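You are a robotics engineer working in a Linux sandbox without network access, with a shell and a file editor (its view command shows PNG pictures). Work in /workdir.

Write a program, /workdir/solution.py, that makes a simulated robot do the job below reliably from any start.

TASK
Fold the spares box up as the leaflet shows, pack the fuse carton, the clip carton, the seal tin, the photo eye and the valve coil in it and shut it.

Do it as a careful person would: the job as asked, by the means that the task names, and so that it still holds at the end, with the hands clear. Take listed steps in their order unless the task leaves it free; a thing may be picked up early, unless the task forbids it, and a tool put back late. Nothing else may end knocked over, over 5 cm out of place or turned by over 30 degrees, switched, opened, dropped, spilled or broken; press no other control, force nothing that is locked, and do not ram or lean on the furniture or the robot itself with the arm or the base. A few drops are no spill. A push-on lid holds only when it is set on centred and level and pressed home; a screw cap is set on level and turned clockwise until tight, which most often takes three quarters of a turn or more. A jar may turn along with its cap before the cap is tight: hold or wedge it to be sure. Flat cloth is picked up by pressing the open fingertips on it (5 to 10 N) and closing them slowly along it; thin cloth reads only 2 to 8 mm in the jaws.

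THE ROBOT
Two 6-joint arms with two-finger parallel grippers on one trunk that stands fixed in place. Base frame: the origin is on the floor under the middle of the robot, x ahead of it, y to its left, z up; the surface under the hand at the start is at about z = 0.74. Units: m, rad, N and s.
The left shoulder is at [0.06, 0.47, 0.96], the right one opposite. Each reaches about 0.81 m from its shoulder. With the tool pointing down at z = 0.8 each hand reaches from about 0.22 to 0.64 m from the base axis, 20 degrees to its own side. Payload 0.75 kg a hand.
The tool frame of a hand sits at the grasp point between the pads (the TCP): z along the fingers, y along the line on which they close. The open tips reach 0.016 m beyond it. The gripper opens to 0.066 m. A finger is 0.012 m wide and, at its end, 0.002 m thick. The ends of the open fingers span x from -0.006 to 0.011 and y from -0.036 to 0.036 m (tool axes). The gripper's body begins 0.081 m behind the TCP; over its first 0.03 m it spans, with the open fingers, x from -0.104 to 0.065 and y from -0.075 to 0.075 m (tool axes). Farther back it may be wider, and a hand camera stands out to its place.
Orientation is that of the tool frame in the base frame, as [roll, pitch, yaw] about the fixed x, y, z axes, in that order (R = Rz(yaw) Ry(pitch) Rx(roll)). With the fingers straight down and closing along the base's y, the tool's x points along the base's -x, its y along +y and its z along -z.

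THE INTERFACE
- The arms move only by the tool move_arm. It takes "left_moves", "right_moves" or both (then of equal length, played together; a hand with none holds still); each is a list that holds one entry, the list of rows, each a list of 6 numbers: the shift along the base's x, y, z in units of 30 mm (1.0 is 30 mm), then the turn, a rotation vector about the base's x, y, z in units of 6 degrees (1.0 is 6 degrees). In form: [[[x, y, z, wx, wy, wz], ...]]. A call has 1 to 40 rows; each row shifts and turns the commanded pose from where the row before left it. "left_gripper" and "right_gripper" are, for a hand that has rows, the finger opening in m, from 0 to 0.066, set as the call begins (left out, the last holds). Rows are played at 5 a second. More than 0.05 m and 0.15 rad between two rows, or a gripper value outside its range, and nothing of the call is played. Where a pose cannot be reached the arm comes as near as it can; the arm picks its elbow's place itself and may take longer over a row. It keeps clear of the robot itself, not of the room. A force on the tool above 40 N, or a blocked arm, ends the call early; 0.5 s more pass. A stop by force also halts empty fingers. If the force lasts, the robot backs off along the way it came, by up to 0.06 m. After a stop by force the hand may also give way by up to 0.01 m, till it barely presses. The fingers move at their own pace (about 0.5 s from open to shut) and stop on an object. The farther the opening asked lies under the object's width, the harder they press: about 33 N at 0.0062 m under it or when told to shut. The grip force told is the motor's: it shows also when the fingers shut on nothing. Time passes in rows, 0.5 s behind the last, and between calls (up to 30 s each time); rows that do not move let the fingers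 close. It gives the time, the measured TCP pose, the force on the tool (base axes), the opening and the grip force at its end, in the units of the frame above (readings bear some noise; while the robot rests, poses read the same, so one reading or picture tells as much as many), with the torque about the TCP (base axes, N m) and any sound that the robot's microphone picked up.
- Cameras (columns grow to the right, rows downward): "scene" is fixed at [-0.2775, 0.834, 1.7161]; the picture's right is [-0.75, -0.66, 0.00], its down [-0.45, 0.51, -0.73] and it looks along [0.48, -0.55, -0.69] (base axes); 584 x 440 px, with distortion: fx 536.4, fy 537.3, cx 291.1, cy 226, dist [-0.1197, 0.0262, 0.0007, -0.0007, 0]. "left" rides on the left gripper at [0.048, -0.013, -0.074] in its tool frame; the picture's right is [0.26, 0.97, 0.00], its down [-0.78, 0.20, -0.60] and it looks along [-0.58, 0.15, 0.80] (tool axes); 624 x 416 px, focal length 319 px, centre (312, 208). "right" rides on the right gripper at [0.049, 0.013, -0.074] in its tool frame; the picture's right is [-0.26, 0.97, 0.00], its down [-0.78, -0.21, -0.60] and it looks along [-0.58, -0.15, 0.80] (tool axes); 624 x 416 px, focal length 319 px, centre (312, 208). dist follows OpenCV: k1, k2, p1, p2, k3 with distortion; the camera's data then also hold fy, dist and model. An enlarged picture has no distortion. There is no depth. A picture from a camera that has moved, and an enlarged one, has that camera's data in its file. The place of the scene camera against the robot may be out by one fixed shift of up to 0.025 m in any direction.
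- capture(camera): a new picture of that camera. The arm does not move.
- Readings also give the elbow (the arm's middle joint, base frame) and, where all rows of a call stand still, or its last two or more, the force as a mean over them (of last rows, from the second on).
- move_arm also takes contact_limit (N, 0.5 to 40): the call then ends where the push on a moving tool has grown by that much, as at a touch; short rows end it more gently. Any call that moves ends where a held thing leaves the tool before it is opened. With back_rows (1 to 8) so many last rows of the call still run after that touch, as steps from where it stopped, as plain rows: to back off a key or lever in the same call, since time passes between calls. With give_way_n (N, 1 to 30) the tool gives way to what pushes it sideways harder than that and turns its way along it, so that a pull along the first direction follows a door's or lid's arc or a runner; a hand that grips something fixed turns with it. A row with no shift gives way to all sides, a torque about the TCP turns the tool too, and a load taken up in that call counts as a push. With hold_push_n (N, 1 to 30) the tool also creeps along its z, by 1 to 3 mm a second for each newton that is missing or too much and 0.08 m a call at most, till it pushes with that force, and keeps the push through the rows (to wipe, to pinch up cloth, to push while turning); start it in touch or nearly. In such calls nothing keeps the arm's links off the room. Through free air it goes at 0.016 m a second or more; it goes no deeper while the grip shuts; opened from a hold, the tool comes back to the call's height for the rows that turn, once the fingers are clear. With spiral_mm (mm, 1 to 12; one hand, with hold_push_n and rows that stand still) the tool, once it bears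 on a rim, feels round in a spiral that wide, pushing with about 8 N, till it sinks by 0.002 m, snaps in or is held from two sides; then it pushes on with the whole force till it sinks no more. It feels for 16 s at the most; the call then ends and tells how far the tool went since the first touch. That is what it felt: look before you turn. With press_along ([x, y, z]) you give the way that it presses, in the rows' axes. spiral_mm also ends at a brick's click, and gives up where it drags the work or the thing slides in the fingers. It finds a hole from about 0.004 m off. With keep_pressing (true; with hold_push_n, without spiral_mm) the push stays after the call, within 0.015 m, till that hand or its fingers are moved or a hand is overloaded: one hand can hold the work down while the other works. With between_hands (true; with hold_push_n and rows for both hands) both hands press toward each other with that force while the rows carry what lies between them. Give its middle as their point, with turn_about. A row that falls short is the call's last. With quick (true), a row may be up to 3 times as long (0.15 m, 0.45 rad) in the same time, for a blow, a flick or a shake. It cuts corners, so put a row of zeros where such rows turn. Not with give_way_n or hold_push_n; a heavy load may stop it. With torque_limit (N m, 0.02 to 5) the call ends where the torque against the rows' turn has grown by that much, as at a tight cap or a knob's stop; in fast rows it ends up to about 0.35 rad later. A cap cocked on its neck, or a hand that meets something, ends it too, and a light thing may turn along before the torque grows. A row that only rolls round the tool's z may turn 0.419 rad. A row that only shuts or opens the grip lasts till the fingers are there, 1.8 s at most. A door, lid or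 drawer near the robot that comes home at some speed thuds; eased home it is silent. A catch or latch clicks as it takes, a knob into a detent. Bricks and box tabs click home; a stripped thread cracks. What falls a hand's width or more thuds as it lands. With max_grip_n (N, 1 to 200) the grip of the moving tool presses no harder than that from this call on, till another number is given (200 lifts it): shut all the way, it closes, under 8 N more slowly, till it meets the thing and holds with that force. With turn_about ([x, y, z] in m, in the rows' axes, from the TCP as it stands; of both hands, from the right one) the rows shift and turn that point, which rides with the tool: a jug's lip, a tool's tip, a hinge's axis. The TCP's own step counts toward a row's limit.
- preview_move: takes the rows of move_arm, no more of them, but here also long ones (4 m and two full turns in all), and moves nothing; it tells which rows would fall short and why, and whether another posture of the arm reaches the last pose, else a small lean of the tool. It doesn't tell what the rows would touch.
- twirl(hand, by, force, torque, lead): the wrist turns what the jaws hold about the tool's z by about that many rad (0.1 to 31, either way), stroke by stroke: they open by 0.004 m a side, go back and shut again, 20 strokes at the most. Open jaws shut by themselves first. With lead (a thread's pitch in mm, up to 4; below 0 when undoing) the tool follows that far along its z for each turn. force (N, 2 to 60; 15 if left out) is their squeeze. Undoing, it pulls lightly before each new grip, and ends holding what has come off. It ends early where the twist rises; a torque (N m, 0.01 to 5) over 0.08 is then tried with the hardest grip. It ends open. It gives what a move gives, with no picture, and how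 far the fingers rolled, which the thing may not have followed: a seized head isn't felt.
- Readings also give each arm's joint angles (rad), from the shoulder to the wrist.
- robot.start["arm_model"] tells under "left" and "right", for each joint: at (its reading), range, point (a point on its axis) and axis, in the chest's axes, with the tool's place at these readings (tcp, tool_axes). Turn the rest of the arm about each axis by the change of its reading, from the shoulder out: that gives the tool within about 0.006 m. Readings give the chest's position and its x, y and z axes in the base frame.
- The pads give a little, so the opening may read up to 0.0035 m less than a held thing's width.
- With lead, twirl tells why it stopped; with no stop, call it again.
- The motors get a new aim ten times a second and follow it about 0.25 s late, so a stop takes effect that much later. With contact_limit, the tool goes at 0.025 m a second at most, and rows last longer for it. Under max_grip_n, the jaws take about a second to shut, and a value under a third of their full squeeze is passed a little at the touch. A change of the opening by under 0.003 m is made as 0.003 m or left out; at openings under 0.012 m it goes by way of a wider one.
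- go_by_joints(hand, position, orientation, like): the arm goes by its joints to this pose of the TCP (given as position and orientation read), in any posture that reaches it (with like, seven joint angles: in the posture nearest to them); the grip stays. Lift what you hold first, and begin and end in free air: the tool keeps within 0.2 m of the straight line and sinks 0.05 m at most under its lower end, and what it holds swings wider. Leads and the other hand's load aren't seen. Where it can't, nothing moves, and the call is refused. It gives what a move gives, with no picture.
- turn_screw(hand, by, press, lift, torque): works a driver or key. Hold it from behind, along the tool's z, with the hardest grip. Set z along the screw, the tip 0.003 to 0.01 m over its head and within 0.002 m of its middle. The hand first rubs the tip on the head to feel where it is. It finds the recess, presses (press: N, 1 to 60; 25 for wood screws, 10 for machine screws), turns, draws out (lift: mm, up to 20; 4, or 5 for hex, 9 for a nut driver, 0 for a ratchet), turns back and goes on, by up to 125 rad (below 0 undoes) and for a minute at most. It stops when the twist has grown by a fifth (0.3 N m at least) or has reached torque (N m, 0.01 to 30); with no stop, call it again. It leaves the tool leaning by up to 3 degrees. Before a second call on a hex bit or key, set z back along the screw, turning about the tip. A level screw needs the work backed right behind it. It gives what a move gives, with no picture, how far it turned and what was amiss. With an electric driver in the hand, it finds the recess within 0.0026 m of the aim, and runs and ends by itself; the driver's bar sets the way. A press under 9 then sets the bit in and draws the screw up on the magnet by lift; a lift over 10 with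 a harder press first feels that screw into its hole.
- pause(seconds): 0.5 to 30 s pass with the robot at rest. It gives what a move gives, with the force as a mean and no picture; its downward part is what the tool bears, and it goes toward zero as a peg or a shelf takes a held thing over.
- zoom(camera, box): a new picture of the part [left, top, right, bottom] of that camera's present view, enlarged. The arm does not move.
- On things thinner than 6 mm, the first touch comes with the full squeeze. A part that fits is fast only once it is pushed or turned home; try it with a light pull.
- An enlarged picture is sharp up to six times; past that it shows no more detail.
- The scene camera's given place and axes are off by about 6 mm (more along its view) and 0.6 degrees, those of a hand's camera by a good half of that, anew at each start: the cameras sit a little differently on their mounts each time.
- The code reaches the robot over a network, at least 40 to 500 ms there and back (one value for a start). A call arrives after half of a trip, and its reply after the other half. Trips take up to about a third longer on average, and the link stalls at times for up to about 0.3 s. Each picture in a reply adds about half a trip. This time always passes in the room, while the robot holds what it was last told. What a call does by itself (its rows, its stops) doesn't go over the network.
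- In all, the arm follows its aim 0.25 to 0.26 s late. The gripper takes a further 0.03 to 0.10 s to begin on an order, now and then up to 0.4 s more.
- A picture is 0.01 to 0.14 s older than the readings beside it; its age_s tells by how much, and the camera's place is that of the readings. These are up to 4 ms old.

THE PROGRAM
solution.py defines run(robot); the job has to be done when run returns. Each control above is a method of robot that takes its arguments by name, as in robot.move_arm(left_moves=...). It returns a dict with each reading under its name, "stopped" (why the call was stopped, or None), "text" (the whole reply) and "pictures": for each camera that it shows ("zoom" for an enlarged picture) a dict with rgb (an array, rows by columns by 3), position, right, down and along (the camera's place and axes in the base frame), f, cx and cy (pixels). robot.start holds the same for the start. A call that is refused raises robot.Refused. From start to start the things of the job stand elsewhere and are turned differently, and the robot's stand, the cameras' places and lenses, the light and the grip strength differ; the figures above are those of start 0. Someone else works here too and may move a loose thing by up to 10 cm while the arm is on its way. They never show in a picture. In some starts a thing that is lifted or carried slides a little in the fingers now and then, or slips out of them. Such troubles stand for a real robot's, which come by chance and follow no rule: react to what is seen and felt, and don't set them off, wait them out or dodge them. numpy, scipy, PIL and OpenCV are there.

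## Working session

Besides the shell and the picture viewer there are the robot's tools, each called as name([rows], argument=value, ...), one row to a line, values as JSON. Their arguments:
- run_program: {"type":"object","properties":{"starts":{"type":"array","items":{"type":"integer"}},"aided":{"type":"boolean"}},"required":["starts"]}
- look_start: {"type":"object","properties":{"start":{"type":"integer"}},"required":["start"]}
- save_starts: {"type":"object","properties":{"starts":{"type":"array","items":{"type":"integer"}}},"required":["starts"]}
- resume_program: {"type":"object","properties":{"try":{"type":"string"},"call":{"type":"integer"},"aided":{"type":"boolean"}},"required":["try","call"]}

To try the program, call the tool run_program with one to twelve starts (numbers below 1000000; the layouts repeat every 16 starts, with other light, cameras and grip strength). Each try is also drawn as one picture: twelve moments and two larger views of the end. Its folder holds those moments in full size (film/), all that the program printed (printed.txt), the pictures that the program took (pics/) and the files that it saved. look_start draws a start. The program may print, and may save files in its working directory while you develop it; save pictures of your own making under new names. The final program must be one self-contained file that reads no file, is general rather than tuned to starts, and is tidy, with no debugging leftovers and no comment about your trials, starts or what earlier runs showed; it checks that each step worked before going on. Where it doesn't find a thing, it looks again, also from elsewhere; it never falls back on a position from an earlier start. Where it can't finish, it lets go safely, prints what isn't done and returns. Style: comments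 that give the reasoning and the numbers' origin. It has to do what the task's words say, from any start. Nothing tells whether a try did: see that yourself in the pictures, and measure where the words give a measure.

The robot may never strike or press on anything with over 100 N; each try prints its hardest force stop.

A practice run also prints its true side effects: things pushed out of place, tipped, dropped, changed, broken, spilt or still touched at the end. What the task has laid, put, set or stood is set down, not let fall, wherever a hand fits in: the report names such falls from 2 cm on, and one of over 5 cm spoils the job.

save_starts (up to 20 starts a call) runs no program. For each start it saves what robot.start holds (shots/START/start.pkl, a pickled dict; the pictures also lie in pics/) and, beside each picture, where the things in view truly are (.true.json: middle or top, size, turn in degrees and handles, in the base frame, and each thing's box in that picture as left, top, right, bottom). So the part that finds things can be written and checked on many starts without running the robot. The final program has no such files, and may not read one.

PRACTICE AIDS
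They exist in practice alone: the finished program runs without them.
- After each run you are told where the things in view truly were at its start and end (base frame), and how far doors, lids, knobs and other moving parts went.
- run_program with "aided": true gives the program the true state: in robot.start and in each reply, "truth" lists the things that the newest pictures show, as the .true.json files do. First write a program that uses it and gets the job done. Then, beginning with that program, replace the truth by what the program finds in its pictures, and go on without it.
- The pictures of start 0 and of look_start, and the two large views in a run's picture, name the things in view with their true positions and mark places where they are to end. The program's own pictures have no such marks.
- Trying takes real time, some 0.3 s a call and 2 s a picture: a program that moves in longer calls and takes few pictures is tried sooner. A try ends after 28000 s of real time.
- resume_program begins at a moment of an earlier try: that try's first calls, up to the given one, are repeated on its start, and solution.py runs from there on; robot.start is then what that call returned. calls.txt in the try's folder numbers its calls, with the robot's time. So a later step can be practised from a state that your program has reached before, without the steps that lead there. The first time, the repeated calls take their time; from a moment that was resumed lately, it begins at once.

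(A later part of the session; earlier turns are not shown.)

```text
truly, parts that move: spares box right lid wing turns from 90 (shut) to 0 (open) degrees: 0 at the start, 0 to 0 on the way, 0 at the end; spares box lid flap turns from 90 (shut) to 0 (open) degrees: 0 at the start, 0 to 0 on the way, 0 at the end; spares box lid turns from 90 (shut) to 0 (open) degrees: 0 at the start, 0 to 0 on the way, 0 at the end; spares box right back ear turns from 90 (shut) to 0 (open) degrees: 0 at the start, 0 to 0 on the way, 0 at the end; spares box right front ear turns from 90 (shut) to 0 (open) degrees: -0 at the start, -0 to -0 on the way, -0 at the end; spares box back wall turns from 90 (shut) to 0 (open) degrees: -0 at the start, -0 to -0 on the way, -0 at the end; spares box right side turns from 90 (shut) to 0 (open) degrees: 0 at the start, 0 to 0 on the way, 0 at the end; spares box front wall turns from 90 (shut) to 0 (open) degrees: -0 at the start, -0 to -0 on the way, -0 at the end
FAILED 1 clear the work area it springs back
real 369 s calls 0:61 total 197

start 5: the program ran to its end; ended at 2164 s after 1056 calls; force stops 0; side effects: none; picture: runs/070_start5/film.png
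truly, at the start (base frame, m): spares box middle [0.407, 0.008, 0.741], turned -8.0 degrees; fuse carton middle [0.41, -0.337, 0.75], turned -142.0 degrees; spares box inside top [0.407, 0.01, 0.743], turned -8.0 degrees; clip carton middle [0.362, 0.38, 0.75], turned 63.0 degrees; seal tin middle [0.274, -0.244, 0.749], turned 174.0 degrees; photo eye middle [0.494, -0.239, 0.75], turned 113.0 degrees; valve coil middle [0.474, 0.422, 0.751], turned 74.0 degrees; spares box wall top middle [0.388, -0.129, 0.741], turned to -0.0 degrees (shut 90.0, open 0.0); spares box front wall middle [0.392, -0.099, 0.741], turned to -0.0 degrees (shut 90.0, open 0.0); spares box inner wall middle [0.384, -0.158, 0.741], turned to -0.0 degrees (shut 90.0, open 0.0); spares box left front ear middle [0.271, -0.082, 0.741], turned to -0.0 degrees (shut 90.0, open 0.0); spares box left side middle [0.285, 0.024, 0.741], turned to 0.0 degrees (shut 90.0, open 0.0); spares box left lid wing middle [0.324, 0.236, 0.741], turned to 0.0 degrees (shut 90.0, open 0.0); spares box lid middle [0.435, 0.217, 0.741], turned to 0.0 degrees (shut 90.0, open 0.0); spares box back wall middle [0.421, 0.115, 0.741], turned to -0.0 degrees (shut 90.0, open 0.0); spares box left back ear middle [0.3, 0.131, 0.741], turned to 0.0 degrees (shut 90.0, open 0.0)
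truly, at the end (base frame, m): spares box middle [0.37, -0.006, 0.741], turned 5.0 degrees; spares box wall top middle [0.377, -0.084, 0.795], turned to 90.3 degrees (shut 90.0, open 0.0); spares box front wall middle [0.378, -0.088, 0.768], turned to 89.5 degrees (shut 90.0, open 0.0); spares box lid flap middle [0.377, -0.076, 0.779], turned to 89.2 degrees (shut 90.0, open 0.0); spares box back wall middle [0.362, 0.076, 0.768], turned to 87.5 degrees (shut 90.0, open 0.0); spares box inner wall middle [0.377, -0.081, 0.768], turned to 88.9 degrees (shut 90.0, open 0.0); spares box left back ear middle [0.296, 0.066, 0.768], turned to 89.4 degrees (shut 90.0, open 0.0); spares box lid middle [0.369, 0.001, 0.798], turned to 90.1 degrees (shut 90.0, open 0.0)
truly, parts that move: spares box wall top turns from 90 (shut) to 0 (open) degrees: -0 at the start, -0.4 to 97.7 on the way, 90.3 at the end; spares box front wall turns from 90 (shut) to 0 (open) degrees: -0 at the start, -0.1 to 90.8 on the way, 89.5 at the end; spares box inner wall turns from 90 (shut) to 0 (open) degrees: -0 at the start, -0.2 to 109.8 on the way, 88.9 at the end; spares box left front ear turns from 90 (shut) to 0 (open) degrees: -0 at the start, -29.5 to 150.7 on the way, 89.6 at the end; spares box left side turns from 90 (shut) to 0 (open) degrees: 0 at the start, 0 to 147.2 on the way, 89.4 at the end; spares box left lid wing turns from 90 (shut) to 0 (open) degrees: 0 at the start, 0 to 160 on the way, 93.7 at the end; spares box lid turns from 90 (shut) to 0 (open) degrees: 0 at the start, -0.1 to 92.2 on the way, 90.1 at the end; spares box back wall turns from 90 (shut) to 0 (open) degrees: -0 at the start, -0.4 to 90.5 on the way, 87.5 at the end
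real 2634 s calls 0:60 1:124 2:111 3:72 4:61 5:14 6:25 7:16 8:126 9:62 10:74 11:43 12:34 13:35 14:35 15:35 16:33 17:34 18:43 19:9 total 1046

start 6: the program ran to its end; ended at 1832 s after 934 calls; force stops 2, the hardest at 48 N; side effects: none; picture: runs/070_start6/film.png
truly, at the start (base frame, m): spares box middle [0.365, -0.115, 0.741], turned 5.0 degrees; fuse carton middle [0.4, -0.461, 0.75], turned -78.0 degrees; spares box inside top [0.365, -0.114, 0.743], turned 5.0 degrees; clip carton middle [0.567, 0.248, 0.75], turned -36.0 degrees; seal tin middle [0.503, -0.483, 0.749], turned -149.0 degrees; photo eye middle [0.551, -0.218, 0.75], turned -134.0 degrees; valve coil middle [0.404, 0.331, 0.751], turned 119.0 degrees; spares box lid middle [0.346, 0.095, 0.741], turned to 0.0 degrees (shut 90.0, open 0.0); spares box back wall middle [0.355, -0.008, 0.741], turned to -0.0 degrees (shut 90.0, open 0.0); spares box left lid wing middle [0.233, 0.088, 0.741], turned to 0.0 degrees (shut 90.0, open 0.0); spares box lid flap middle [0.336, 0.193, 0.741], turned to 0.0 degrees (shut 90.0, open 0.0); spares box right lid wing middle [0.457, 0.109, 0.741], turned to 0.0 degrees (shut 90.0, open 0.0); spares box left back ear middle [0.233, -0.02, 0.741], turned to 0.0 degrees (shut 90.0, open 0.0); spares box inner wall middle [0.381, -0.282, 0.741], turned to -0.0 degrees (shut 90.0, open 0.0); spares box right back ear middle [0.478, 0.003, 0.741], turned to 0.0 degrees (shut 90.0, open 0.0); spares box wall top middle [0.379, -0.253, 0.741], turned to -0.0 degrees (shut 90.0, open 0.0)
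truly, at the end (base frame, m): spares box middle [0.365, -0.003, 0.741], turned 2.0 degrees; spares box wall top middle [0.367, -0.082, 0.795], turned to 89.2 degrees (shut 90.0, open 0.0); spares box left back ear middle [0.247, 0.094, 0.768], turned to -39.1 degrees (shut 90.0, open 0.0); spares box front wall middle [0.368, -0.085, 0.768], turned to 89.5 degrees (shut 90.0, open 0.0); spares box back wall middle [0.363, 0.079, 0.768], turned to 87.6 degrees (shut 90.0, open 0.0); spares box inner wall middle [0.367, -0.078, 0.769], turned to 90.2 degrees (shut 90.0, open 0.0); spares box lid flap middle [0.367, -0.074, 0.772], turned to 86.9 degrees (shut 90.0, open 0.0); spares box lid middle [0.365, 0.004, 0.794], turned to 92.6 degrees (shut 90.0, open 0.0)
truly, parts that move: spares box lid turns from 90 (shut) to 0 (open) degrees: 0 at the start, -0.1 to 94.1 on the way, 92.6 at the end; spares box back wall turns from 90 (shut) to 0 (open) degrees: -0 at the start, -0.3 to 90.5 on the way, 87.6 at the end; spares box left lid wing turns from 90 (shut) to 0 (open) degrees: 0 at the start, 0 to 159.9 on the way, 89.8 at the end; spares box lid flap turns from 90 (shut) to 0 (open) degrees: 0 at the start, 0 to 130.4 on the way, 86.9 at the end; spares box right lid wing turns from 90 (shut) to 0 (open) degrees: 0 at the start, 0 to 160.2 on the way, 93.8 at the end; spares box left back ear turns from 90 (shut) to 0 (open) degrees: 0 at the start, -56.4 to 0.1 on the way, -39.1 at the end; spares box inner wall turns from 90 (shut) to 0 (open) degrees: -0 at the start, -0 to 110.2 on the way, 90.2 at the end; spares box right back ear turns from 90 (shut) to 0 (open) degrees: 0 at the start, -28.5 to 151.4 on the way, 89.5 at the end
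real 2265 s calls 0:61 1:98 2:82 3:44 4:52 5:14 6:47 7:12 8:94 9:64 10:45 11:48 12:18 13:32 14:33 15:57 16:34 17:35 18:45 19:9 total 924

start 7: the program ran to its end; ended at 1570 s after 786 calls; force stops 0; side effects: none; picture: runs/070_start7/film.png
truly, at the start (base frame, m): spares box middle [0.433, -0.065, 0.741], turned 9.0 degrees; fuse carton middle [0.679, -0.224, 0.75], turned 23.0 degrees; spares box inside top [0.432, -0.063, 0.743], turned 9.0 degrees; clip carton middle [0.382, 0.374, 0.75], turned -86.0 degrees; seal tin middle [0.428, -0.314, 0.749], turned -85.0 degrees; photo eye middle [0.288, -0.346, 0.75], turned -147.0 degrees; valve coil middle [0.285, 0.306, 0.751], turned 171.0 degrees; spares box left back ear middle [0.294, 0.022, 0.741], turned to 0.0 degrees (shut 90.0, open 0.0); spares box left lid wing middle [0.287, 0.129, 0.741], turned to 0.0 degrees (shut 90.0, open 0.0); spares box back wall middle [0.415, 0.042, 0.741], turned to -0.0 degrees (shut 90.0, open 0.0); spares box lid middle [0.399, 0.144, 0.741], turned to 0.0 degrees (shut 90.0, open 0.0); spares box left side middle [0.311, -0.084, 0.741], turned to 0.0 degrees (shut 90.0, open 0.0); spares box lid flap middle [0.383, 0.241, 0.741], turned to 0.0 degrees (shut 90.0, open 0.0); spares box right lid wing middle [0.509, 0.165, 0.741], turned to 0.0 degrees (shut 90.0, open 0.0); spares box right back ear middle [0.537, 0.061, 0.741], turned to 0.0 degrees (shut 90.0, open 0.0); spares box left front ear middle [0.328, -0.19, 0.741], turned to -0.0 degrees (shut 90.0, open 0.0)
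truly, at the end (base frame, m): spares box middle [0.372, 0.003, 0.741], turned 0.0 degrees; fuse carton middle [0.486, -0.369, 0.75], turned 60.0 degrees; spares box inside top [0.372, 0.004, 0.743], turned 0.0 degrees; clip carton middle [0.402, 0.431, 0.75], turned -150.0 degrees; seal tin middle [0.4, -0.369, 0.749], turned 169.0 degrees; photo eye middle [0.288, -0.346, 0.75], turned -147.0 degrees; valve coil middle [0.487, 0.433, 0.751], turned 30.0 degrees; spares box lid flap middle [0.371, 0.296, 0.763], turned to 74.5 degrees (shut 90.0, open 0.0); spares box left lid wing middle [0.28, 0.217, 0.762], turned to 92.6 degrees (shut 90.0, open 0.0); spares box lid middle [0.371, 0.214, 0.741], turned to -0.0 degrees (shut 90.0, open 0.0); spares box right lid wing middle [0.461, 0.217, 0.762], turned to 93.9 degrees (shut 90.0, open 0.0); spares box wall top middle [0.372, -0.076, 0.795], turned to 80.5 degrees (shut 90.0, open 0.0); spares box back wall middle [0.371, 0.111, 0.741], turned to -0.0 degrees (shut 90.0, open 0.0); spares box left back ear middle [0.304, 0.081, 0.769], turned to 89.5 degrees (shut 90.0, open 0.0); spares box front wall middle [0.372, -0.079, 0.768], turned to 89.5 degrees (shut 90.0, open 0.0); spares box inner wall middle [0.372, -0.072, 0.77], turned to 98.6 degrees (shut 90.0, open 0.0)
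truly, parts that move: spares box left back ear turns from 90 (shut) to 0 (open) degrees: 0 at the start, -39.8 to 152 on the way, 89.5 at the end; spares box left lid wing turns from 90 (shut) to 0 (open) degrees: 0 at the start, 0 to 156.9 on the way, 92.6 at the end; spares box back wall turns from 90 (shut) to 0 (open) degrees: -0 at the start, -0.1 to 0.4 on the way, -0 at the end; spares box lid turns from 90 (shut) to 0 (open) degrees: 0 at the start, -0.1 to 0.1 on the way, -0 at the end; spares box left side turns from 90 (shut) to 0 (open) degrees: 0 at the start, 0 to 149.7 on the way, 88.8 at the end; spares box lid flap turns from 90 (shut) to 0 (open) degrees: 0 at the start, 0 to 127.7 on the way, 74.5 at the end; spares box right lid wing turns from 90 (shut) to 0 (open) degrees: 0 at the start, 0 to 159 on the way, 93.9 at the end; spares box right back ear turns from 90 (shut) to 0 (open) degrees: 0 at the start, -23.2 to 154 on the way, 91.1 at the end
FAILED 13 pack the fuse carton it springs back
real 1952 s calls 0:61 1:93 2:93 3:44 4:58 5:14 6:25 7:12 8:116 9:63 10:52 11:44 12:18 total 778

start 9: the program ran to its end; ended at 581 s after 389 calls; force stops 0; side effects: none; picture: runs/070_start9/film.png
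truly, at the start (base frame, m): spares box middle [0.331, -0.058, 0.741], turned -3.0 degrees; fuse carton middle [0.321, -0.367, 0.75], turned -157.0 degrees; spares box inside top [0.331, -0.056, 0.743], turned -3.0 degrees; clip carton middle [0.256, 0.324, 0.75], turned 84.0 degrees; photo eye middle [0.453, -0.286, 0.75], turned 78.0 degrees; valve coil middle [0.35, 0.328, 0.751], turned 132.0 degrees; spares box right front ear middle [0.448, -0.172, 0.741], turned to -0.0 degrees (shut 90.0, open 0.0); spares box inner wall middle [0.322, -0.225, 0.741], turned to -0.0 degrees (shut 90.0, open 0.0); spares box back wall middle [0.336, 0.05, 0.741], turned to -0.0 degrees (shut 90.0, open 0.0); spares box wall top middle [0.324, -0.196, 0.741], turned to -0.0 degrees (shut 90.0, open 0.0); spares box left back ear middle [0.213, 0.056, 0.741], turned to 0.0 degrees (shut 90.0, open 0.0); spares box left side middle [0.208, -0.052, 0.741], turned to 0.0 degrees (shut 90.0, open 0.0); spares box front wall middle [0.325, -0.166, 0.741], turned to -0.0 degrees (shut 90.0, open 0.0); spares box lid middle [0.341, 0.153, 0.741], turned to 0.0 degrees (shut 90.0, open 0.0); spares box left lid wing middle [0.229, 0.162, 0.741], turned to 0.0 degrees (shut 90.0, open 0.0); spares box right back ear middle [0.459, 0.043, 0.741], turned to 0.0 degrees (shut 90.0, open 0.0)
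truly, at the end (base frame, m): spares box middle [0.317, -0.053, 0.742], turned -3.0 degrees; fuse carton middle [0.321, -0.367, 0.75], turned -157.0 degrees; spares box inside top [0.317, -0.052, 0.743], turned -3.0 degrees; clip carton middle [0.486, 0.433, 0.75], turned 30.0 degrees; seal tin middle [0.398, -0.429, 0.749], turned -11.0 degrees; photo eye middle [0.489, -0.368, 0.75], turned 30.0 degrees; valve coil middle [0.403, 0.432, 0.751], turned 30.0 degrees; spares box inner wall middle [0.308, -0.221, 0.742], turned to -0.0 degrees (shut 90.0, open 0.0); spares box wall top middle [0.309, -0.191, 0.742], turned to -0.0 degrees (shut 90.0, open 0.0); spares box front wall middle [0.311, -0.162, 0.742], turned to 0.0 degrees (shut 90.0, open 0.0); spares box right front ear middle [0.434, -0.168, 0.745], turned to 0.0 degrees (shut 90.0, open 0.0); spares box right side middle [0.44, -0.06, 0.745], turned to 8.5 degrees (shut 90.0, open 0.0)
truly, parts that move: spares box right front ear turns from 90 (shut) to 0 (open) degrees: -0 at the start, -0 to -0 on the way, 0 at the end; spares box inner wall turns from 90 (shut) to 0 (open) degrees: -0 at the start, -0 to -0 on the way, -0 at the end; spares box back wall turns from 90 (shut) to 0 (open) degrees: -0 at the start, -0 to 0.8 on the way, -0 at the end; spares box wall top turns from 90 (shut) to 0 (open) degrees: -0 at the start, -0 to -0 on the way, -0 at the end; spares box left back ear turns from 90 (shut) to 0 (open) degrees: 0 at the start, 0 to 0 on the way, -0 at the end; spares box left side turns from 90 (shut) to 0 (open) degrees: 0 at the start, 0 to 0 on the way, -0 at the end; spares box front wall turns from 90 (shut) to 0 (open) degrees: -0 at the start, -0 to -0 on the way, 0 at the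 end; spares box lid turns from 90 (shut) to 0 (open) degrees: 0 at the start, 0 to 0 on the way, 0 at the end
CRASH 2 fold up the far side up=False)
    ~~~~~~~~~^^^^^^^^^^^^^^^^^^^^^^^^^^^^^^^^^^^^^^^^^^^^^^^^^^^^^^^^^^
  File "/workdir/kit.py", line 441, in play
    stopped = self.order(orders, grip or {}, options)
  File "/workdir/kit.py", line 424, in order
    stopped = self.send(poses, grip, options)
  File "/workdir/kit.py", line 413, in send
    stopped = self.note(self.robot.move_arm(**moves, **widths, **options))['stopped']
                        ~~~~~~~~~~~~~~~~~~~^^^^^^^^^^^^^^^^^^^^^^^^^^^^^^
  File "/workdir/dev/harness.py", line 12, in g
    if S['n']>S.get('cap',1e9): S['cap']=1e9; raise RuntimeError('call cap')
                                              ^^^^^^^^^^^^^^^^^^^^^^^^^^^^^^
RuntimeError: call cap

real 539 s calls 0:61 1:101 total 383

start 10: the program ran to its end; ended at 1787 s after 826 calls; force stops 0; side effects: none; picture: runs/070_start10/film.png
truly, at the start (base frame, m): spares box middle [0.478, 0.029, 0.741], turned -17.0 degrees; fuse carton middle [0.65, -0.275, 0.75], turned 112.0 degrees; spares box inside top [0.479, 0.031, 0.743], turned -17.0 degrees; clip carton middle [0.358, 0.508, 0.75], turned -137.0 degrees; seal tin middle [0.653, -0.134, 0.749], turned 9.0 degrees; photo eye middle [0.448, -0.248, 0.75], turned -25.0 degrees; valve coil middle [0.51, 0.444, 0.751], turned -155.0 degrees; spares box left back ear middle [0.392, 0.168, 0.741], turned to 0.0 degrees (shut 90.0, open 0.0); spares box left lid wing middle [0.434, 0.267, 0.741], turned to 0.0 degrees (shut 90.0, open 0.0); spares box left side middle [0.36, 0.066, 0.741], turned to 0.0 degrees (shut 90.0, open 0.0); spares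 box back wall middle [0.51, 0.133, 0.741], turned to -0.0 degrees (shut 90.0, open 0.0); spares box lid middle [0.54, 0.231, 0.741], turned to 0.0 degrees (shut 90.0, open 0.0); spares box lid flap middle [0.569, 0.325, 0.741], turned to 0.0 degrees (shut 90.0, open 0.0); spares box left front ear middle [0.329, -0.037, 0.741], turned to -0.0 degrees (shut 90.0, open 0.0); spares box right lid wing middle [0.649, 0.201, 0.741], turned to 0.0 degrees (shut 90.0, open 0.0); spares box right back ear middle [0.627, 0.096, 0.741], turned to 0.0 degrees (shut 90.0, open 0.0)
truly, at the end (base frame, m): spares box middle [0.374, 0.0, 0.742], turned 2.0 degrees; fuse carton middle [0.672, -0.266, 0.75], turned 113.0 degrees; spares box inside top [0.374, 0.002, 0.743], turned 2.0 degrees; clip carton middle [0.358, 0.508, 0.75], turned -137.0 degrees; seal tin middle [0.653, -0.134, 0.749], turned 9.0 degrees; photo eye middle [0.394, -0.37, 0.75], turned 180.0 degrees; valve coil middle [0.51, 0.444, 0.751], turned -155.0 degrees; spares box lid flap middle [0.362, 0.294, 0.762], turned to 71.5 degrees (shut 90.0, open 0.0); spares box left lid wing middle [0.275, 0.211, 0.762], turned to 95.5 degrees (shut 90.0, open 0.0); spares box lid middle [0.366, 0.211, 0.741], turned to -0.0 degrees (shut 90.0, open 0.0); spares box right lid wing middle [0.456, 0.218, 0.762], turned to 93.2 degrees (shut 90.0, open 0.0); spares box wall top middle [0.378, -0.079, 0.795], turned to 79.9 degrees (shut 90.0, open 0.0); spares box back wall middle [0.37, 0.108, 0.742], turned to 0.0 degrees (shut 90.0, open 0.0); spares box left front ear middle [0.31, -0.081, 0.769], turned to 89.6 degrees (shut 90.0, open 0.0); spares box left back ear middle [0.303, 0.076, 0.769], turned to 89.1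 degrees (shut 90.0, open 0.0); spares box front wall middle [0.378, -0.082, 0.768], turned to 89.6 degrees (shut 90.0, open 0.0)
truly, parts that move: spares box left back ear turns from 90 (shut) to 0 (open) degrees: 0 at the start, -24.2 to 152.4 on the way, 89.1 at the end; spares box left lid wing turns from 90 (shut) to 0 (open) degrees: 0 at the start, 0 to 161.3 on the way, 95.5 at the end; spares box left side turns from 90 (shut) to 0 (open) degrees: 0 at the start, 0 to 147.6 on the way, 88.7 at the end; spares box back wall turns from 90 (shut) to 0 (open) degrees: -0 at the start, -0.2 to 1.9 on the way, 0 at the end; spares box lid turns from 90 (shut) to 0 (open) degrees: 0 at the start, -0.1 to 0.1 on the way, -0 at the end; spares box lid flap turns from 90 (shut) to 0 (open) degrees: 0 at the start, 0 to 122.9 on the way, 71.5 at the end; spares box left front ear turns from 90 (shut) to 0 (open) degrees: -0 at the start, -31.7 to 152.8 on the way, 89.6 at the end; spares box right lid wing turns from 90 (shut) to 0 (open) degrees: 0 at the start, 0 to 157.7 on the way, 93.2 at the end
FAILED 13 pack the fuse carton the fuse carton cannot be moved
real 2162 s calls 0:60 1:31 2:116 3:54 4:57 5:16 6:24 7:13 8:113 9:63 10:80 11:43 12:30 total 822

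start 11: the program ran to its end; ended at 2132 s after 927 calls; force stops 4, the hardest at 64 N; side effects: none; picture: runs/070_start11/film.png
truly, at the start (base frame, m): spares box middle [0.346, -0.123, 0.741], turned -7.0 degrees; fuse carton middle [0.276, -0.375, 0.75], turned 173.0 degrees; spares box inside top [0.346, -0.121, 0.743], turned -7.0 degrees; clip carton middle [0.503, 0.367, 0.75], turned 153.0 degrees; seal tin middle [0.36, -0.444, 0.749], turned 49.0 degrees; photo eye middle [0.474, -0.428, 0.75], turned -69.0 degrees; valve coil middle [0.455, 0.28, 0.751], turned -75.0 degrees; spares box back wall middle [0.36, -0.016, 0.741], turned to -0.0 degrees (shut 90.0, open 0.0); spares box lid middle [0.373, 0.087, 0.741], turned to 0.0 degrees (shut 90.0, open 0.0); spares box left back ear middle [0.238, -0.001, 0.741], turned to 0.0 degrees (shut 90.0, open 0.0); spares box left lid wing middle [0.262, 0.104, 0.741], turned to 0.0 degrees (shut 90.0, open 0.0); spares box inner wall middle [0.325, -0.289, 0.741], turned to -0.0 degrees (shut 90.0, open 0.0); spares box wall top middle [0.329, -0.26, 0.741], turned to -0.0 degrees (shut 90.0, open 0.0); spares box right back ear middle [0.482, -0.032, 0.741], turned to 0.0 degrees (shut 90.0, open 0.0); spares box right front ear middle [0.455, -0.245, 0.741], turned to -0.0 degrees (shut 90.0, open 0.0); spares box right lid wing middle [0.485, 0.076, 0.741], turned to 0.0 degrees (shut 90.0, open 0.0)
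truly, at the end (base frame, m): spares box middle [0.369, -0.013, 0.741], turned 1.0 degrees; spares box wall top middle [0.371, -0.092, 0.795], turned to 89.9 degrees (shut 90.0, open 0.0); spares box left front ear middle [0.246, -0.108, 0.766], turned to -62.3 degrees (shut 90.0, open 0.0); spares box left back ear middle [0.252, 0.087, 0.767], turned to -31.4 degrees (shut 90.0, open 0.0); spares box front wall middle [0.371, -0.095, 0.768], turned to 89.4 degrees (shut 90.0, open 0.0); spares box inner wall middle [0.37, -0.088, 0.768], turned to 89.3 degrees (shut 90.0, open 0.0); spares box lid flap middle [0.37, -0.083, 0.774], turned to 87.7 degrees (shut 90.0, open 0.0); spares box back wall middle [0.367, 0.07, 0.768], turned to 87.6 degrees (shut 90.0, open 0.0)
truly, parts that move: spares box back wall turns from 90 (shut) to 0 (open) degrees: -0 at the start, -0.4 to 90.8 on the way, 87.6 at the end; spares box lid turns from 90 (shut) to 0 (open) degrees: 0 at the start, -0.5 to 93.4 on the way, 91.9 at the end; spares box left back ear turns from 90 (shut) to 0 (open) degrees: 0 at the start, -55.9 to 0 on the way, -31.4 at the end; spares box left lid wing turns from 90 (shut) to 0 (open) degrees: 0 at the start, 0 to 164.2 on the way, 89.4 at the end; spares box inner wall turns from 90 (shut) to 0 (open) degrees: -0 at the start, -0 to 110.3 on the way, 89.3 at the end; spares box wall top turns from 90 (shut) to 0 (open) degrees: -0 at the start, -0.2 to 97.8 on the way, 89.9 at the end; spares box right back ear turns from 90 (shut) to 0 (open) degrees: 0 at the start, -26.4 to 153.3 on the way, 89.5 at the end; spares box right front ear turns from 90 (shut) to 0 (open) degrees: -0 at the start, -26.5 to 152.8 on the way, 89.6 at the end
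real 2512 s calls 0:62 1:99 2:80 3:44 4:76 5:16 6:53 7:15 8:100 9:66 10:43 11:42 12:15 13:29 14:29 15:33 16:30 17:34 18:43 19:9 total 918

start 12: the program ran to its end; ended at 2018 s after 988 calls; force stops 0; side effects: none; picture: runs/070_start12/film.png
truly, at the start (base frame, m): spares box middle [0.377, -0.006, 0.741], turned -10.0 degrees; fuse carton middle [0.377, -0.385, 0.75], turned 145.0 degrees; spares box inside top [0.377, -0.004, 0.743], turned -10.0 degrees; clip carton middle [0.519, 0.39, 0.75], turned 68.0 degrees; seal tin middle [0.392, -0.298, 0.749], turned 28.0 degrees; photo eye middle [0.292, -0.258, 0.75], turned -175.0 degrees; valve coil middle [0.422, 0.34, 0.751], turned -94.0 degrees; spares box lid middle [0.411, 0.202, 0.741], turned to -0.0 degrees (shut 90.0, open 0.0); spares box back wall middle [0.394, 0.101, 0.741], turned to 0.0 degrees (shut 90.0, open 0.0); spares box left lid wing middle [0.301, 0.224, 0.741], turned to 0.0 degrees (shut 90.0, open 0.0); spares box left back ear middle [0.273, 0.12, 0.741], turned to 0.0 degrees (shut 90.0, open 0.0); spares box right lid wing middle [0.523, 0.187, 0.741], turned to 0.0 degrees (shut 90.0, open 0.0); spares box lid flap middle [0.428, 0.3, 0.741], turned to -0.0 degrees (shut 90.0, open 0.0); spares box right back ear middle [0.516, 0.08, 0.741], turned to 0.0 degrees (shut 90.0, open 0.0); spares box wall top middle [0.354, -0.142, 0.741], turned to 0.0 degrees (shut 90.0, open 0.0); spares box inner wall middle [0.349, -0.171, 0.741], turned to 0.0 degrees (shut 90.0, open 0.0)
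truly, at the end (base frame, m): spares box middle [0.367, -0.006, 0.741], turned 5.0 degrees; spares box wall top middle [0.374, -0.085, 0.795], turned to 89.0 degrees (shut 90.0, open 0.0); spares box left front ear middle [0.307, -0.091, 0.768], turned to 89.6 degrees (shut 90.0, open 0.0); spares box front wall middle [0.374, -0.088, 0.768], turned to 89.5 degrees (shut 90.0, open 0.0); spares box inner wall middle [0.374, -0.081, 0.769], turned to 90.2 degrees (shut 90.0, open 0.0); spares box lid flap middle [0.373, -0.076, 0.773], turned to 87.5 degrees (shut 90.0, open 0.0); spares box back wall middle [0.359, 0.076, 0.768], turned to 87.6 degrees (shut 90.0, open 0.0); spares box lid middle [0.366, 0.001, 0.795], turned to 92.3 degrees (shut 90.0, open 0.0); spares box left lid wing middle [0.276, -0.011, 0.774], turned to 93.5 degrees (shut 90.0, open 0.0); spares box left side middle [0.27, -0.016, 0.768], turned to 89.6 degrees (shut 90.0, open 0.0)
truly, parts that move: spares box lid turns from 90 (shut) to 0 (open) degrees: -0 at the start, -0.1 to 93.7 on the way, 92.3 at the end; spares box back wall turns from 90 (shut) to 0 (open) degrees: 0 at the start, -1.3 to 90.5 on the way, 87.6 at the end; spares box left lid wing turns from 90 (shut) to 0 (open) degrees: 0 at the start, 0 to 158.5 on the way, 93.5 at the end; spares box left back ear turns from 90 (shut) to 0 (open) degrees: 0 at the start, -23.3 to 151.3 on the way, 89.5 at the end; spares box right lid wing turns from 90 (shut) to 0 (open) degrees: 0 at the start, 0 to 159.1 on the way, 93.6 at the end; spares box lid flap turns from 90 (shut) to 0 (open) degrees: -0 at the start, -0 to 127.7 on the way, 87.5 at the end; spares box right back ear turns from 90 (shut) to 0 (open) degrees: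 0 at the start, -27.5 to 152.4 on the way, 89.5 at the end; spares box wall top turns from 90 (shut) to 0 (open) degrees: 0 at the start, -0.1 to 95.1 on the way, 89 at the end
real 2448 s calls 0:61 1:143 2:69 3:43 4:51 5:13 6:26 7:12 8:96 9:63 10:95 11:50 12:33 13:34 14:34 15:35 16:34 17:33 18:45 19:8 total 978

start 14: the program ran to its end; ended at 2108 s after 948 calls; force stops 2, the hardest at 53 N; side effects: none; picture: runs/070_start14/film.png
truly, at the start (base frame, m): spares box middle [0.397, 0.041, 0.741], turned 33.0 degrees; fuse carton middle [0.39, -0.231, 0.75], turned -70.0 degrees; spares box inside top [0.396, 0.043, 0.743], turned 33.0 degrees; clip carton middle [0.27, 0.437, 0.75], turned -74.0 degrees; seal tin middle [0.545, -0.378, 0.749], turned 40.0 degrees; photo eye middle [0.261, -0.261, 0.75], turned 47.0 degrees; valve coil middle [0.43, 0.508, 0.751], turned -180.0 degrees; spares box left front ear middle [0.352, -0.116, 0.741], turned to -0.0 degrees (shut 90.0, open 0.0); spares box back wall middle [0.338, 0.132, 0.741], turned to -0.0 degrees (shut 90.0, open 0.0); spares box right back ear middle [0.442, 0.198, 0.741], turned to 0.0 degrees (shut 90.0, open 0.0); spares box left side middle [0.293, -0.026, 0.741], turned to 0.0 degrees (shut 90.0, open 0.0); spares box right lid wing middle [0.375, 0.282, 0.741], turned to 0.0 degrees (shut 90.0, open 0.0); spares box lid middle [0.282, 0.219, 0.741], turned to -0.0 degrees (shut 90.0, open 0.0); spares box right side middle [0.5, 0.108, 0.741], turned to 0.0 degrees (shut 90.0, open 0.0); spares box front wall middle [0.456, -0.05, 0.741], turned to -0.0 degrees (shut 90.0, open 0.0); spares box wall top middle [0.472, -0.075, 0.741], turned to -0.0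 degrees (shut 90.0, open 0.0)
truly, at the end (base frame, m): spares box middle [0.375, -0.012, 0.741], turned 2.0 degrees; spares box wall top middle [0.378, -0.09, 0.795], turned to 88.5 degrees (shut 90.0, open 0.0); spares box left front ear middle [0.253, -0.108, 0.766], turned to -62.5 degrees (shut 90.0, open 0.0); spares box left back ear middle [0.256, 0.087, 0.766], turned to -34.0 degrees (shut 90.0, open 0.0); spares box front wall middle [0.378, -0.093, 0.768], turned to 89.4 degrees (shut 90.0, open 0.0); spares box lid flap middle [0.377, -0.082, 0.78], turned to 89.6 degrees (shut 90.0, open 0.0); spares box inner wall middle [0.378, -0.086, 0.769], turned to 90.7 degrees (shut 90.0, open 0.0); spares box back wall middle [0.372, 0.071, 0.768], turned to 87.4 degrees (shut 90.0, open 0.0); spares box lid middle [0.375, -0.004, 0.798], turned to 89.6 degrees (shut 90.0, open 0.0); spares box left lid wing middle [0.284, -0.012, 0.778], turned to 93.3 degrees (shut 90.0, open 0.0)
truly, parts that move: spares box left front ear turns from 90 (shut) to 0 (open) degrees: -0 at the start, -68.1 to -0 on the way, -62.5 at the end; spares box back wall turns from 90 (shut) to 0 (open) degrees: -0 at the start, -1.4 to 90.7 on the way, 87.4 at the end; spares box right back ear turns from 90 (shut) to 0 (open) degrees: 0 at the start, -27.9 to 150.5 on the way, 89.4 at the end; spares box left side turns from 90 (shut) to 0 (open) degrees: 0 at the start, 0 to 156.8 on the way, 84.7 at the end; spares box right lid wing turns from 90 (shut) to 0 (open) degrees: 0 at the start, 0 to 165.2 on the way, 97.2 at the end; spares box lid turns from 90 (shut) to 0 (open) degrees: -0 at the start, -0.2 to 91.5 on the way, 89.6 at the end; spares box right side turns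 from 90 (shut) to 0 (open) degrees: 0 at the start, 0 to 146.5 on the way, 89.4 at the end; spares box front wall turns from 90 (shut) to 0 (open) degrees: -0 at the start, -1 to 91.3 on the way, 89.4 at the end
real 2535 s calls 0:61 1:106 2:108 3:46 4:54 5:13 6:25 7:12 8:94 9:64 10:52 11:44 12:31 13:39 14:37 15:31 16:32 17:37 18:43 19:9 total 938

start 15: the program ran to its end; ended at 1522 s after 760 calls; force stops 0; side effects: none; picture: runs/070_start15/film.png
truly, at the start (base frame, m): spares box middle [0.374, -0.047, 0.741], turned -3.0 degrees; fuse carton middle [0.33, -0.281, 0.75], turned -2.0 degrees; spares box inside top [0.374, -0.046, 0.743], turned -3.0 degrees; clip carton middle [0.584, 0.428, 0.75], turned 102.0 degrees; seal tin middle [0.427, -0.426, 0.749], turned -4.0 degrees; photo eye middle [0.539, -0.32, 0.75], turned -76.0 degrees; valve coil middle [0.288, 0.282, 0.751], turned -108.0 degrees; spares box inner wall middle [0.367, -0.215, 0.741], turned to -0.0 degrees (shut 90.0, open 0.0); spares box back wall middle [0.379, 0.061, 0.741], turned to -0.0 degrees (shut 90.0, open 0.0); spares box wall top middle [0.368, -0.185, 0.741], turned to -0.0 degrees (shut 90.0, open 0.0); spares box front wall middle [0.369, -0.155, 0.741], turned to -0.0 degrees (shut 90.0, open 0.0); spares box lid middle [0.384, 0.164, 0.741], turned to 0.0 degrees (shut 90.0, open 0.0); spares box left back ear middle [0.256, 0.066, 0.741], turned to 0.0 degrees (shut 90.0, open 0.0); spares box left lid wing middle [0.272, 0.172, 0.741], turned to 0.0 degrees (shut 90.0, open 0.0); spares box right front ear middle [0.492, -0.16, 0.741], turned to -0.0 degrees (shut 90.0, open 0.0); spares box left front ear middle [0.247, -0.149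, 0.741], turned to -0.0 degrees (shut 90.0, open 0.0)
truly, at the end (base frame, m): spares box middle [0.374, -0.008, 0.742], turned 0.0 degrees; fuse carton middle [0.353, -0.473, 0.75], turned -151.0 degrees; spares box inside top [0.374, -0.006, 0.743], turned 0.0 degrees; clip carton middle [0.584, 0.428, 0.75], turned 102.0 degrees; seal tin middle [0.427, -0.426, 0.749], turned -4.0 degrees; photo eye middle [0.349, -0.377, 0.75], turned 179.0 degrees; valve coil middle [0.405, 0.419, 0.751], turned -151.0 degrees; spares box lid flap middle [0.373, 0.286, 0.763], turned to 75.0 degrees (shut 90.0, open 0.0); spares box left lid wing middle [0.284, 0.207, 0.762], turned to 97.8 degrees (shut 90.0, open 0.0); spares box lid middle [0.373, 0.204, 0.741], turned to 0.0 degrees (shut 90.0, open 0.0); spares box right lid wing middle [0.464, 0.207, 0.762], turned to 92.2 degrees (shut 90.0, open 0.0); spares box wall top middle [0.374, -0.086, 0.795], turned to 81.0 degrees (shut 90.0, open 0.0); spares box back wall middle [0.373, 0.101, 0.741], turned to -0.0 degrees (shut 90.0, open 0.0); spares box left front ear middle [0.307, -0.086, 0.768], turned to 89.6 degrees (shut 90.0, open 0.0); spares box front wall middle [0.374, -0.09, 0.768], turned to 89.5 degrees (shut 90.0, open 0.0); spares box left back ear middle [0.306, 0.071, 0.768], turned to 88.7 degrees (shut 90.0, open 0.0)
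truly, parts that move: spares box inner wall turns from 90 (shut) to 0 (open) degrees: -0 at the start, -0 to 110.2 on the way, 98.1 at the end; spares box back wall turns from 90 (shut) to 0 (open) degrees: -0 at the start, -1.4 to 0.3 on the way, -0 at the end; spares box wall top turns from 90 (shut) to 0 (open) degrees: -0 at the start, -0.3 to 98.5 on the way, 81 at the end; spares box front wall turns from 90 (shut) to 0 (open) degrees: -0 at the start, -0.1 to 90.7 on the way, 89.5 at the end; spares box lid turns from 90 (shut) to 0 (open) degrees: 0 at the start, -0.1 to 0.1 on the way, 0 at the end; spares box left back ear turns from 90 (shut) to 0 (open) degrees: 0 at the start, -44.3 to 153.1 on the way, 88.7 at the end; spares box left lid wing turns from 90 (shut) to 0 (open) degrees: 0 at the start, 0 to 165.3 on the way, 97.8 at the end; spares box right front ear turns from 90 (shut) to 0 (open) degrees: -0 at the start, -25 to 152 on the way, 89.6 at the end
FAILED 13 pack the fuse carton it springs back
real 1899 s calls 0:61 1:80 2:143 3:45 4:23 5:12 6:25 7:12 8:91 9:79 10:42 11:41 12:34 total 752
```

```bash
cd /workdir
for s in 3 6 11 14; do echo == $s; awk '/===== 3 /,/===== 8 /' runs/070_start$s/log.txt | grep "SEE\|TROUBLE\|STOP\|=====" | sed -E 's/ ok \[[^]]*\] err \[[^]]*\]//' | cut -c1-170 | tail -22; done
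```

```text
== 3
  SEE 444 near side 9(10) far front ear 0(-11) far back ear 0(-11)
  SEE 452 far front ear 0(-11) far back ear 0(-11)
  SEE 461 near side 88(86) near front ear 0(-13) near back ear 0(-13) far front ear 0(-11) far back ear 0(-11)
===== 4 turn in the near back ear
  SEE 478 near front ear 0(-13) near back ear 0(-13) far front ear 0(-11) far back ear 0(-11)
  SEE 500 near front ear 0(-13) near back ear 0(-13) far front ear 0(-11) far back ear 0(-11)
  SEE 514 near front ear 0(-13) near back ear 0(-13) far front ear 0(-11) far back ear 0(-11)
  SEE 536 near front ear 0(-13) near back ear 0(-13) far front ear 0(-11) far back ear 0(-11)
  SEE 550 near front ear 0(-13) near back ear 0(-13) far front ear 0(-11) far back ear 0(-11)
  SEE 565 near side 87(87) near front ear 0(-13) near back ear 84(88) far front ear 0(-11) far back ear 0(-11)
===== 5 turn in the far back ear
  SEE 587 near front ear 0(-13) near back ear 84(88) far front ear 0(-11) far back ear 0(-11)
  SEE 602 near front ear 0(-13) near back ear 85(88) far front ear 0(-11) far back ear 0(-11)
  SEE 623 near front ear 0(-13) far front ear 0(-11) far back ear 0(-11)
  SEE 634 near front ear 0(-13) far front ear 0(-11) far back ear 0(-11)
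  SEE 650 near front ear 0(-13) near back ear 85(88) far side 71(70) far front ear 0(-8) far back ear 88(-12)
===== 6 turn in the near front ear
  SEE 666 near front ear 0(-13) far front ear 0(-8) far back ear 88(-12)
  SEE 680 near side 88(87) near front ear 86(87) far front ear 0(-8) far back ear 88(-12)
===== 7 turn in the far front ear
  SEE 693 far side 87(87) far front ear 89(89) far back ear 88(-12)
===== 8 raise and lock the front wall
== 6
  SEE 296 NONE [359.8  33.8  -2.9] err [-2.8 -1.8  2.3] near front ear 0(-29) near back ear 0(-29) far front ear 0(-12) far back ear 0(-12)
  SEE 296 NONE [364.   32.   -7.9] err [ 1.4 -3.5 -2.7] near front ear 0(-29) near back ear 0(-29) far front ear 0(-12) far back ear 0(-12)
  SEE 299 near front ear 0(-29) near back ear 0(-29) far front ear 0(-12) far back ear 0(-12)
301 560s fold_ear:1473 | l [-120,127,45,-79,125,45] e15.8 w40/1 F[-2,2,7] fw=-1 wt=1 ns=78 nbe=-21  STOP stopped in row 4 (left hand): the force on the tool passed its li
  TROUBLE ('a hand met something',) ['until:1278', 'step:1463', 'go:453', 'play:450']
  SEE 311 near side 81(80) near front ear 0(-29) near back ear 22(-26) far front ear 0(-12) far back ear 0(-12)
  SEE 320 near front ear 0(-29) near back ear 21(-26) far front ear 0(-12) far back ear 0(-12)
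  SEE 334 NONE [355.6  32.3  -6. ] err [-0.   0.1 -0.1] near side 80(80) near front ear 0(-29) near back ear 93(-26) far front ear 0(-12) far back ear 0(-12)
  SEE 334 NONE [356.  32.  -6.] err [ 0.4 -0.3 -0.1] near side 80(80) near front ear 0(-29) near back ear 93(-26) far front ear 0(-12) far back ear 0(-12)
  SEE 337 near side 80(80) near front ear 0(-29) near back ear 93(-26) far front ear 0(-12) far back ear 0(-12)
===== 5 turn in the far back ear
  SEE 351 near front ear 0(-29) near back ear 93(-26) far side 88(87) far front ear 0(-12) far back ear 85(86)
===== 6 turn in the near front ear
  SEE 365 near front ear 0(-29) near back ear 93(-26) far front ear 0(-12)
368 708s fold_ear:1473 | r [-75,-124,41,-114,-125,34] e10.4 w40/0 F[1,1,3] nfe=-28  STOP stopped in row 1 (right hand): the force on the tool passed its limit 
  TROUBLE ('a hand met something',) ['step:1463', 'go:455', 'settle:460', 'play:450']
  SEE 378 near side 79(78) near front ear -24(-23) near back ear 93(-26) far front ear 0(-12)
  SEE 384 near back ear 93(-26) far front ear 0(-12)
  SEE 398 near side 89(88) near front ear 89(92) near back ear 93(-26) far front ear 0(-12)
===== 7 turn in the far front ear
  SEE 410 near back ear 93(-26) far side 89(88) far front ear 87(91)
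===== 8 raise and lock the front wall
== 11
  SEE 299 near front ear 0(-29) near back ear 0(-29) far front ear 0(-11) far back ear 0(-11)
  SEE 320 near front ear 0(-29) near back ear 0(-29) far front ear 0(-11) far back ear 0(-11)
  SEE 327 NONE [349.5  31.4  -5.2] err [-1.7 -1.3 -0.1] near front ear 0(-29) near back ear 0(-29) far front ear 0(-11) far back ear 0(-11)
  SEE 327 NONE [352.   32.   -5.2] err [ 0.8 -0.7 -0.1] near front ear 0(-29) near back ear 0(-29) far front ear 0(-11) far back ear 0(-11)
  SEE 330 near front ear 0(-29) near back ear 0(-29) far front ear 0(-11) far back ear 0(-11)
332 742s fold_ear:1473 | l [-120,125,45,-80,122,45] e15.8 w40/1 F[-2,0,3] fw=-1 wt=1 ns=79 nbe=-22 B=(346,27,742,-6,0)  STOP stopped in row 4 (left hand): the force on th
  TROUBLE ('a hand met something',) ['until:1278', 'step:1463', 'go:453', 'play:450']
  SEE 342 near side 83(86) near front ear 0(-28) near back ear 7(-30) far front ear 0(-11) far back ear 0(-11)
  SEE 348 near front ear 0(-28) near back ear 7(-30) far front ear 0(-11) far back ear 0(-11)
  SEE 361 near side 83(83) near front ear 0(-28) near back ear 94(-30) far front ear 0(-11) far back ear 0(-11)
===== 5 turn in the far back ear
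  SEE 377 near front ear 0(-28) near back ear 94(-30) far side 88(87) far front ear 0(-11) far back ear 88(91)
===== 6 turn in the near front ear
  SEE 389 near front ear 0(-28) near back ear 94(-30) far front ear 0(-11)
391 899s fold_ear:1473 | r [-83,-124,52,-123,-125,47] e20.3 w40/0 F[-2,-3,2] ns=81 nfe=-27 B=(368,-59,741,-6,0)  STOP stopped in row 4 (right hand): the force on the tool
  TROUBLE ('a hand met something',) ['until:1278', 'step:1463', 'go:453', 'play:450']
  SEE 401 near side 81(80) near front ear 6(-27) near back ear 95(-30) far front ear 0(-11)
  SEE 414 near front ear 5(-27) near back ear 95(-30) far front ear 0(-11)
  SEE 430 near side 82(81) near front ear 90(-30) near back ear 95(-30) far front ear 0(-11)
===== 7 turn in the far front ear
  SEE 445 near front ear 90(-30) near back ear 95(-30) far side 88(87) far front ear 90(91)
===== 8 raise and lock the front wall
== 14
  SEE 289 far front ear 0(-12) far back ear 0(-12)
  SEE 313 near side 14(16) far front ear 0(-12) far back ear 0(-12)
  SEE 321 near side 93(92) near front ear 0(-35) near back ear 0(-35) far front ear 0(-12) far back ear 0(-12)
===== 4 turn in the near back ear
  SEE 332 near front ear 0(-35) near back ear 0(-35) far front ear 0(-12) far back ear 0(-12)
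334 693s fold_ear:1473 | l [-120,125,48,-79,123,45] e17.5 w40/1 F[-1,1,6] fw=-1 wt=1 ns=80 nbe=-28 B=(371,31,742,-3,0)  STOP stopped in row 4 (left hand): the force on th
  TROUBLE ('a hand met something',) ['until:1278', 'step:1463', 'go:453', 'play:450']
  SEE 344 near side 83(82) near front ear 0(-35) near back ear -1(-35) far front ear 0(-12) far back ear 0(-12)
  SEE 353 NONE [354.9  32.1  -2.9] err [-0.7  0.   0.2] near front ear 0(-35) near back ear -1(-35) far front ear 0(-12) far back ear 0(-12)
  SEE 353 NONE [356.   32.   -2.9] err [ 0.4 -0.   0.2] near front ear 0(-35) near back ear -1(-35) far front ear 0(-12) far back ear 0(-12)
  SEE 356 near front ear 0(-35) near back ear -1(-35) far front ear 0(-12) far back ear 0(-12)
  SEE 372 NONE [355.1  32.9  -3.3] err [ 1.   0.9 -0.4] near side 82(82) near front ear 0(-34) near back ear 93(-34) far front ear 0(-12) far back ear 0(-12)
  SEE 372 NONE [356.   32.   -3.3] err [ 1.9 -0.  -0.4] near side 82(82) near front ear 0(-34) near back ear 93(-34) far front ear 0(-12) far back ear 0(-12)
  SEE 375 near side 81(82) near front ear 0(-34) near back ear 92(-34) far front ear 0(-12) far back ear 0(-12)
===== 5 turn in the far back ear
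  SEE 388 near front ear 0(-34) near back ear 92(-34) far side 87(86) far front ear 0(-12) far back ear 83(86)
===== 6 turn in the near front ear
  SEE 401 near front ear 0(-34) near back ear 91(-34) far front ear 0(-12)
  SEE 413 near side 84(83) near front ear 84(-35) near back ear 92(-34) far front ear 0(-12)
===== 7 turn in the far front ear
  SEE 425 near front ear 84(-35) near back ear 92(-34) far side 89(88) far front ear 90(92)
===== 8 raise and lock the front wall
```

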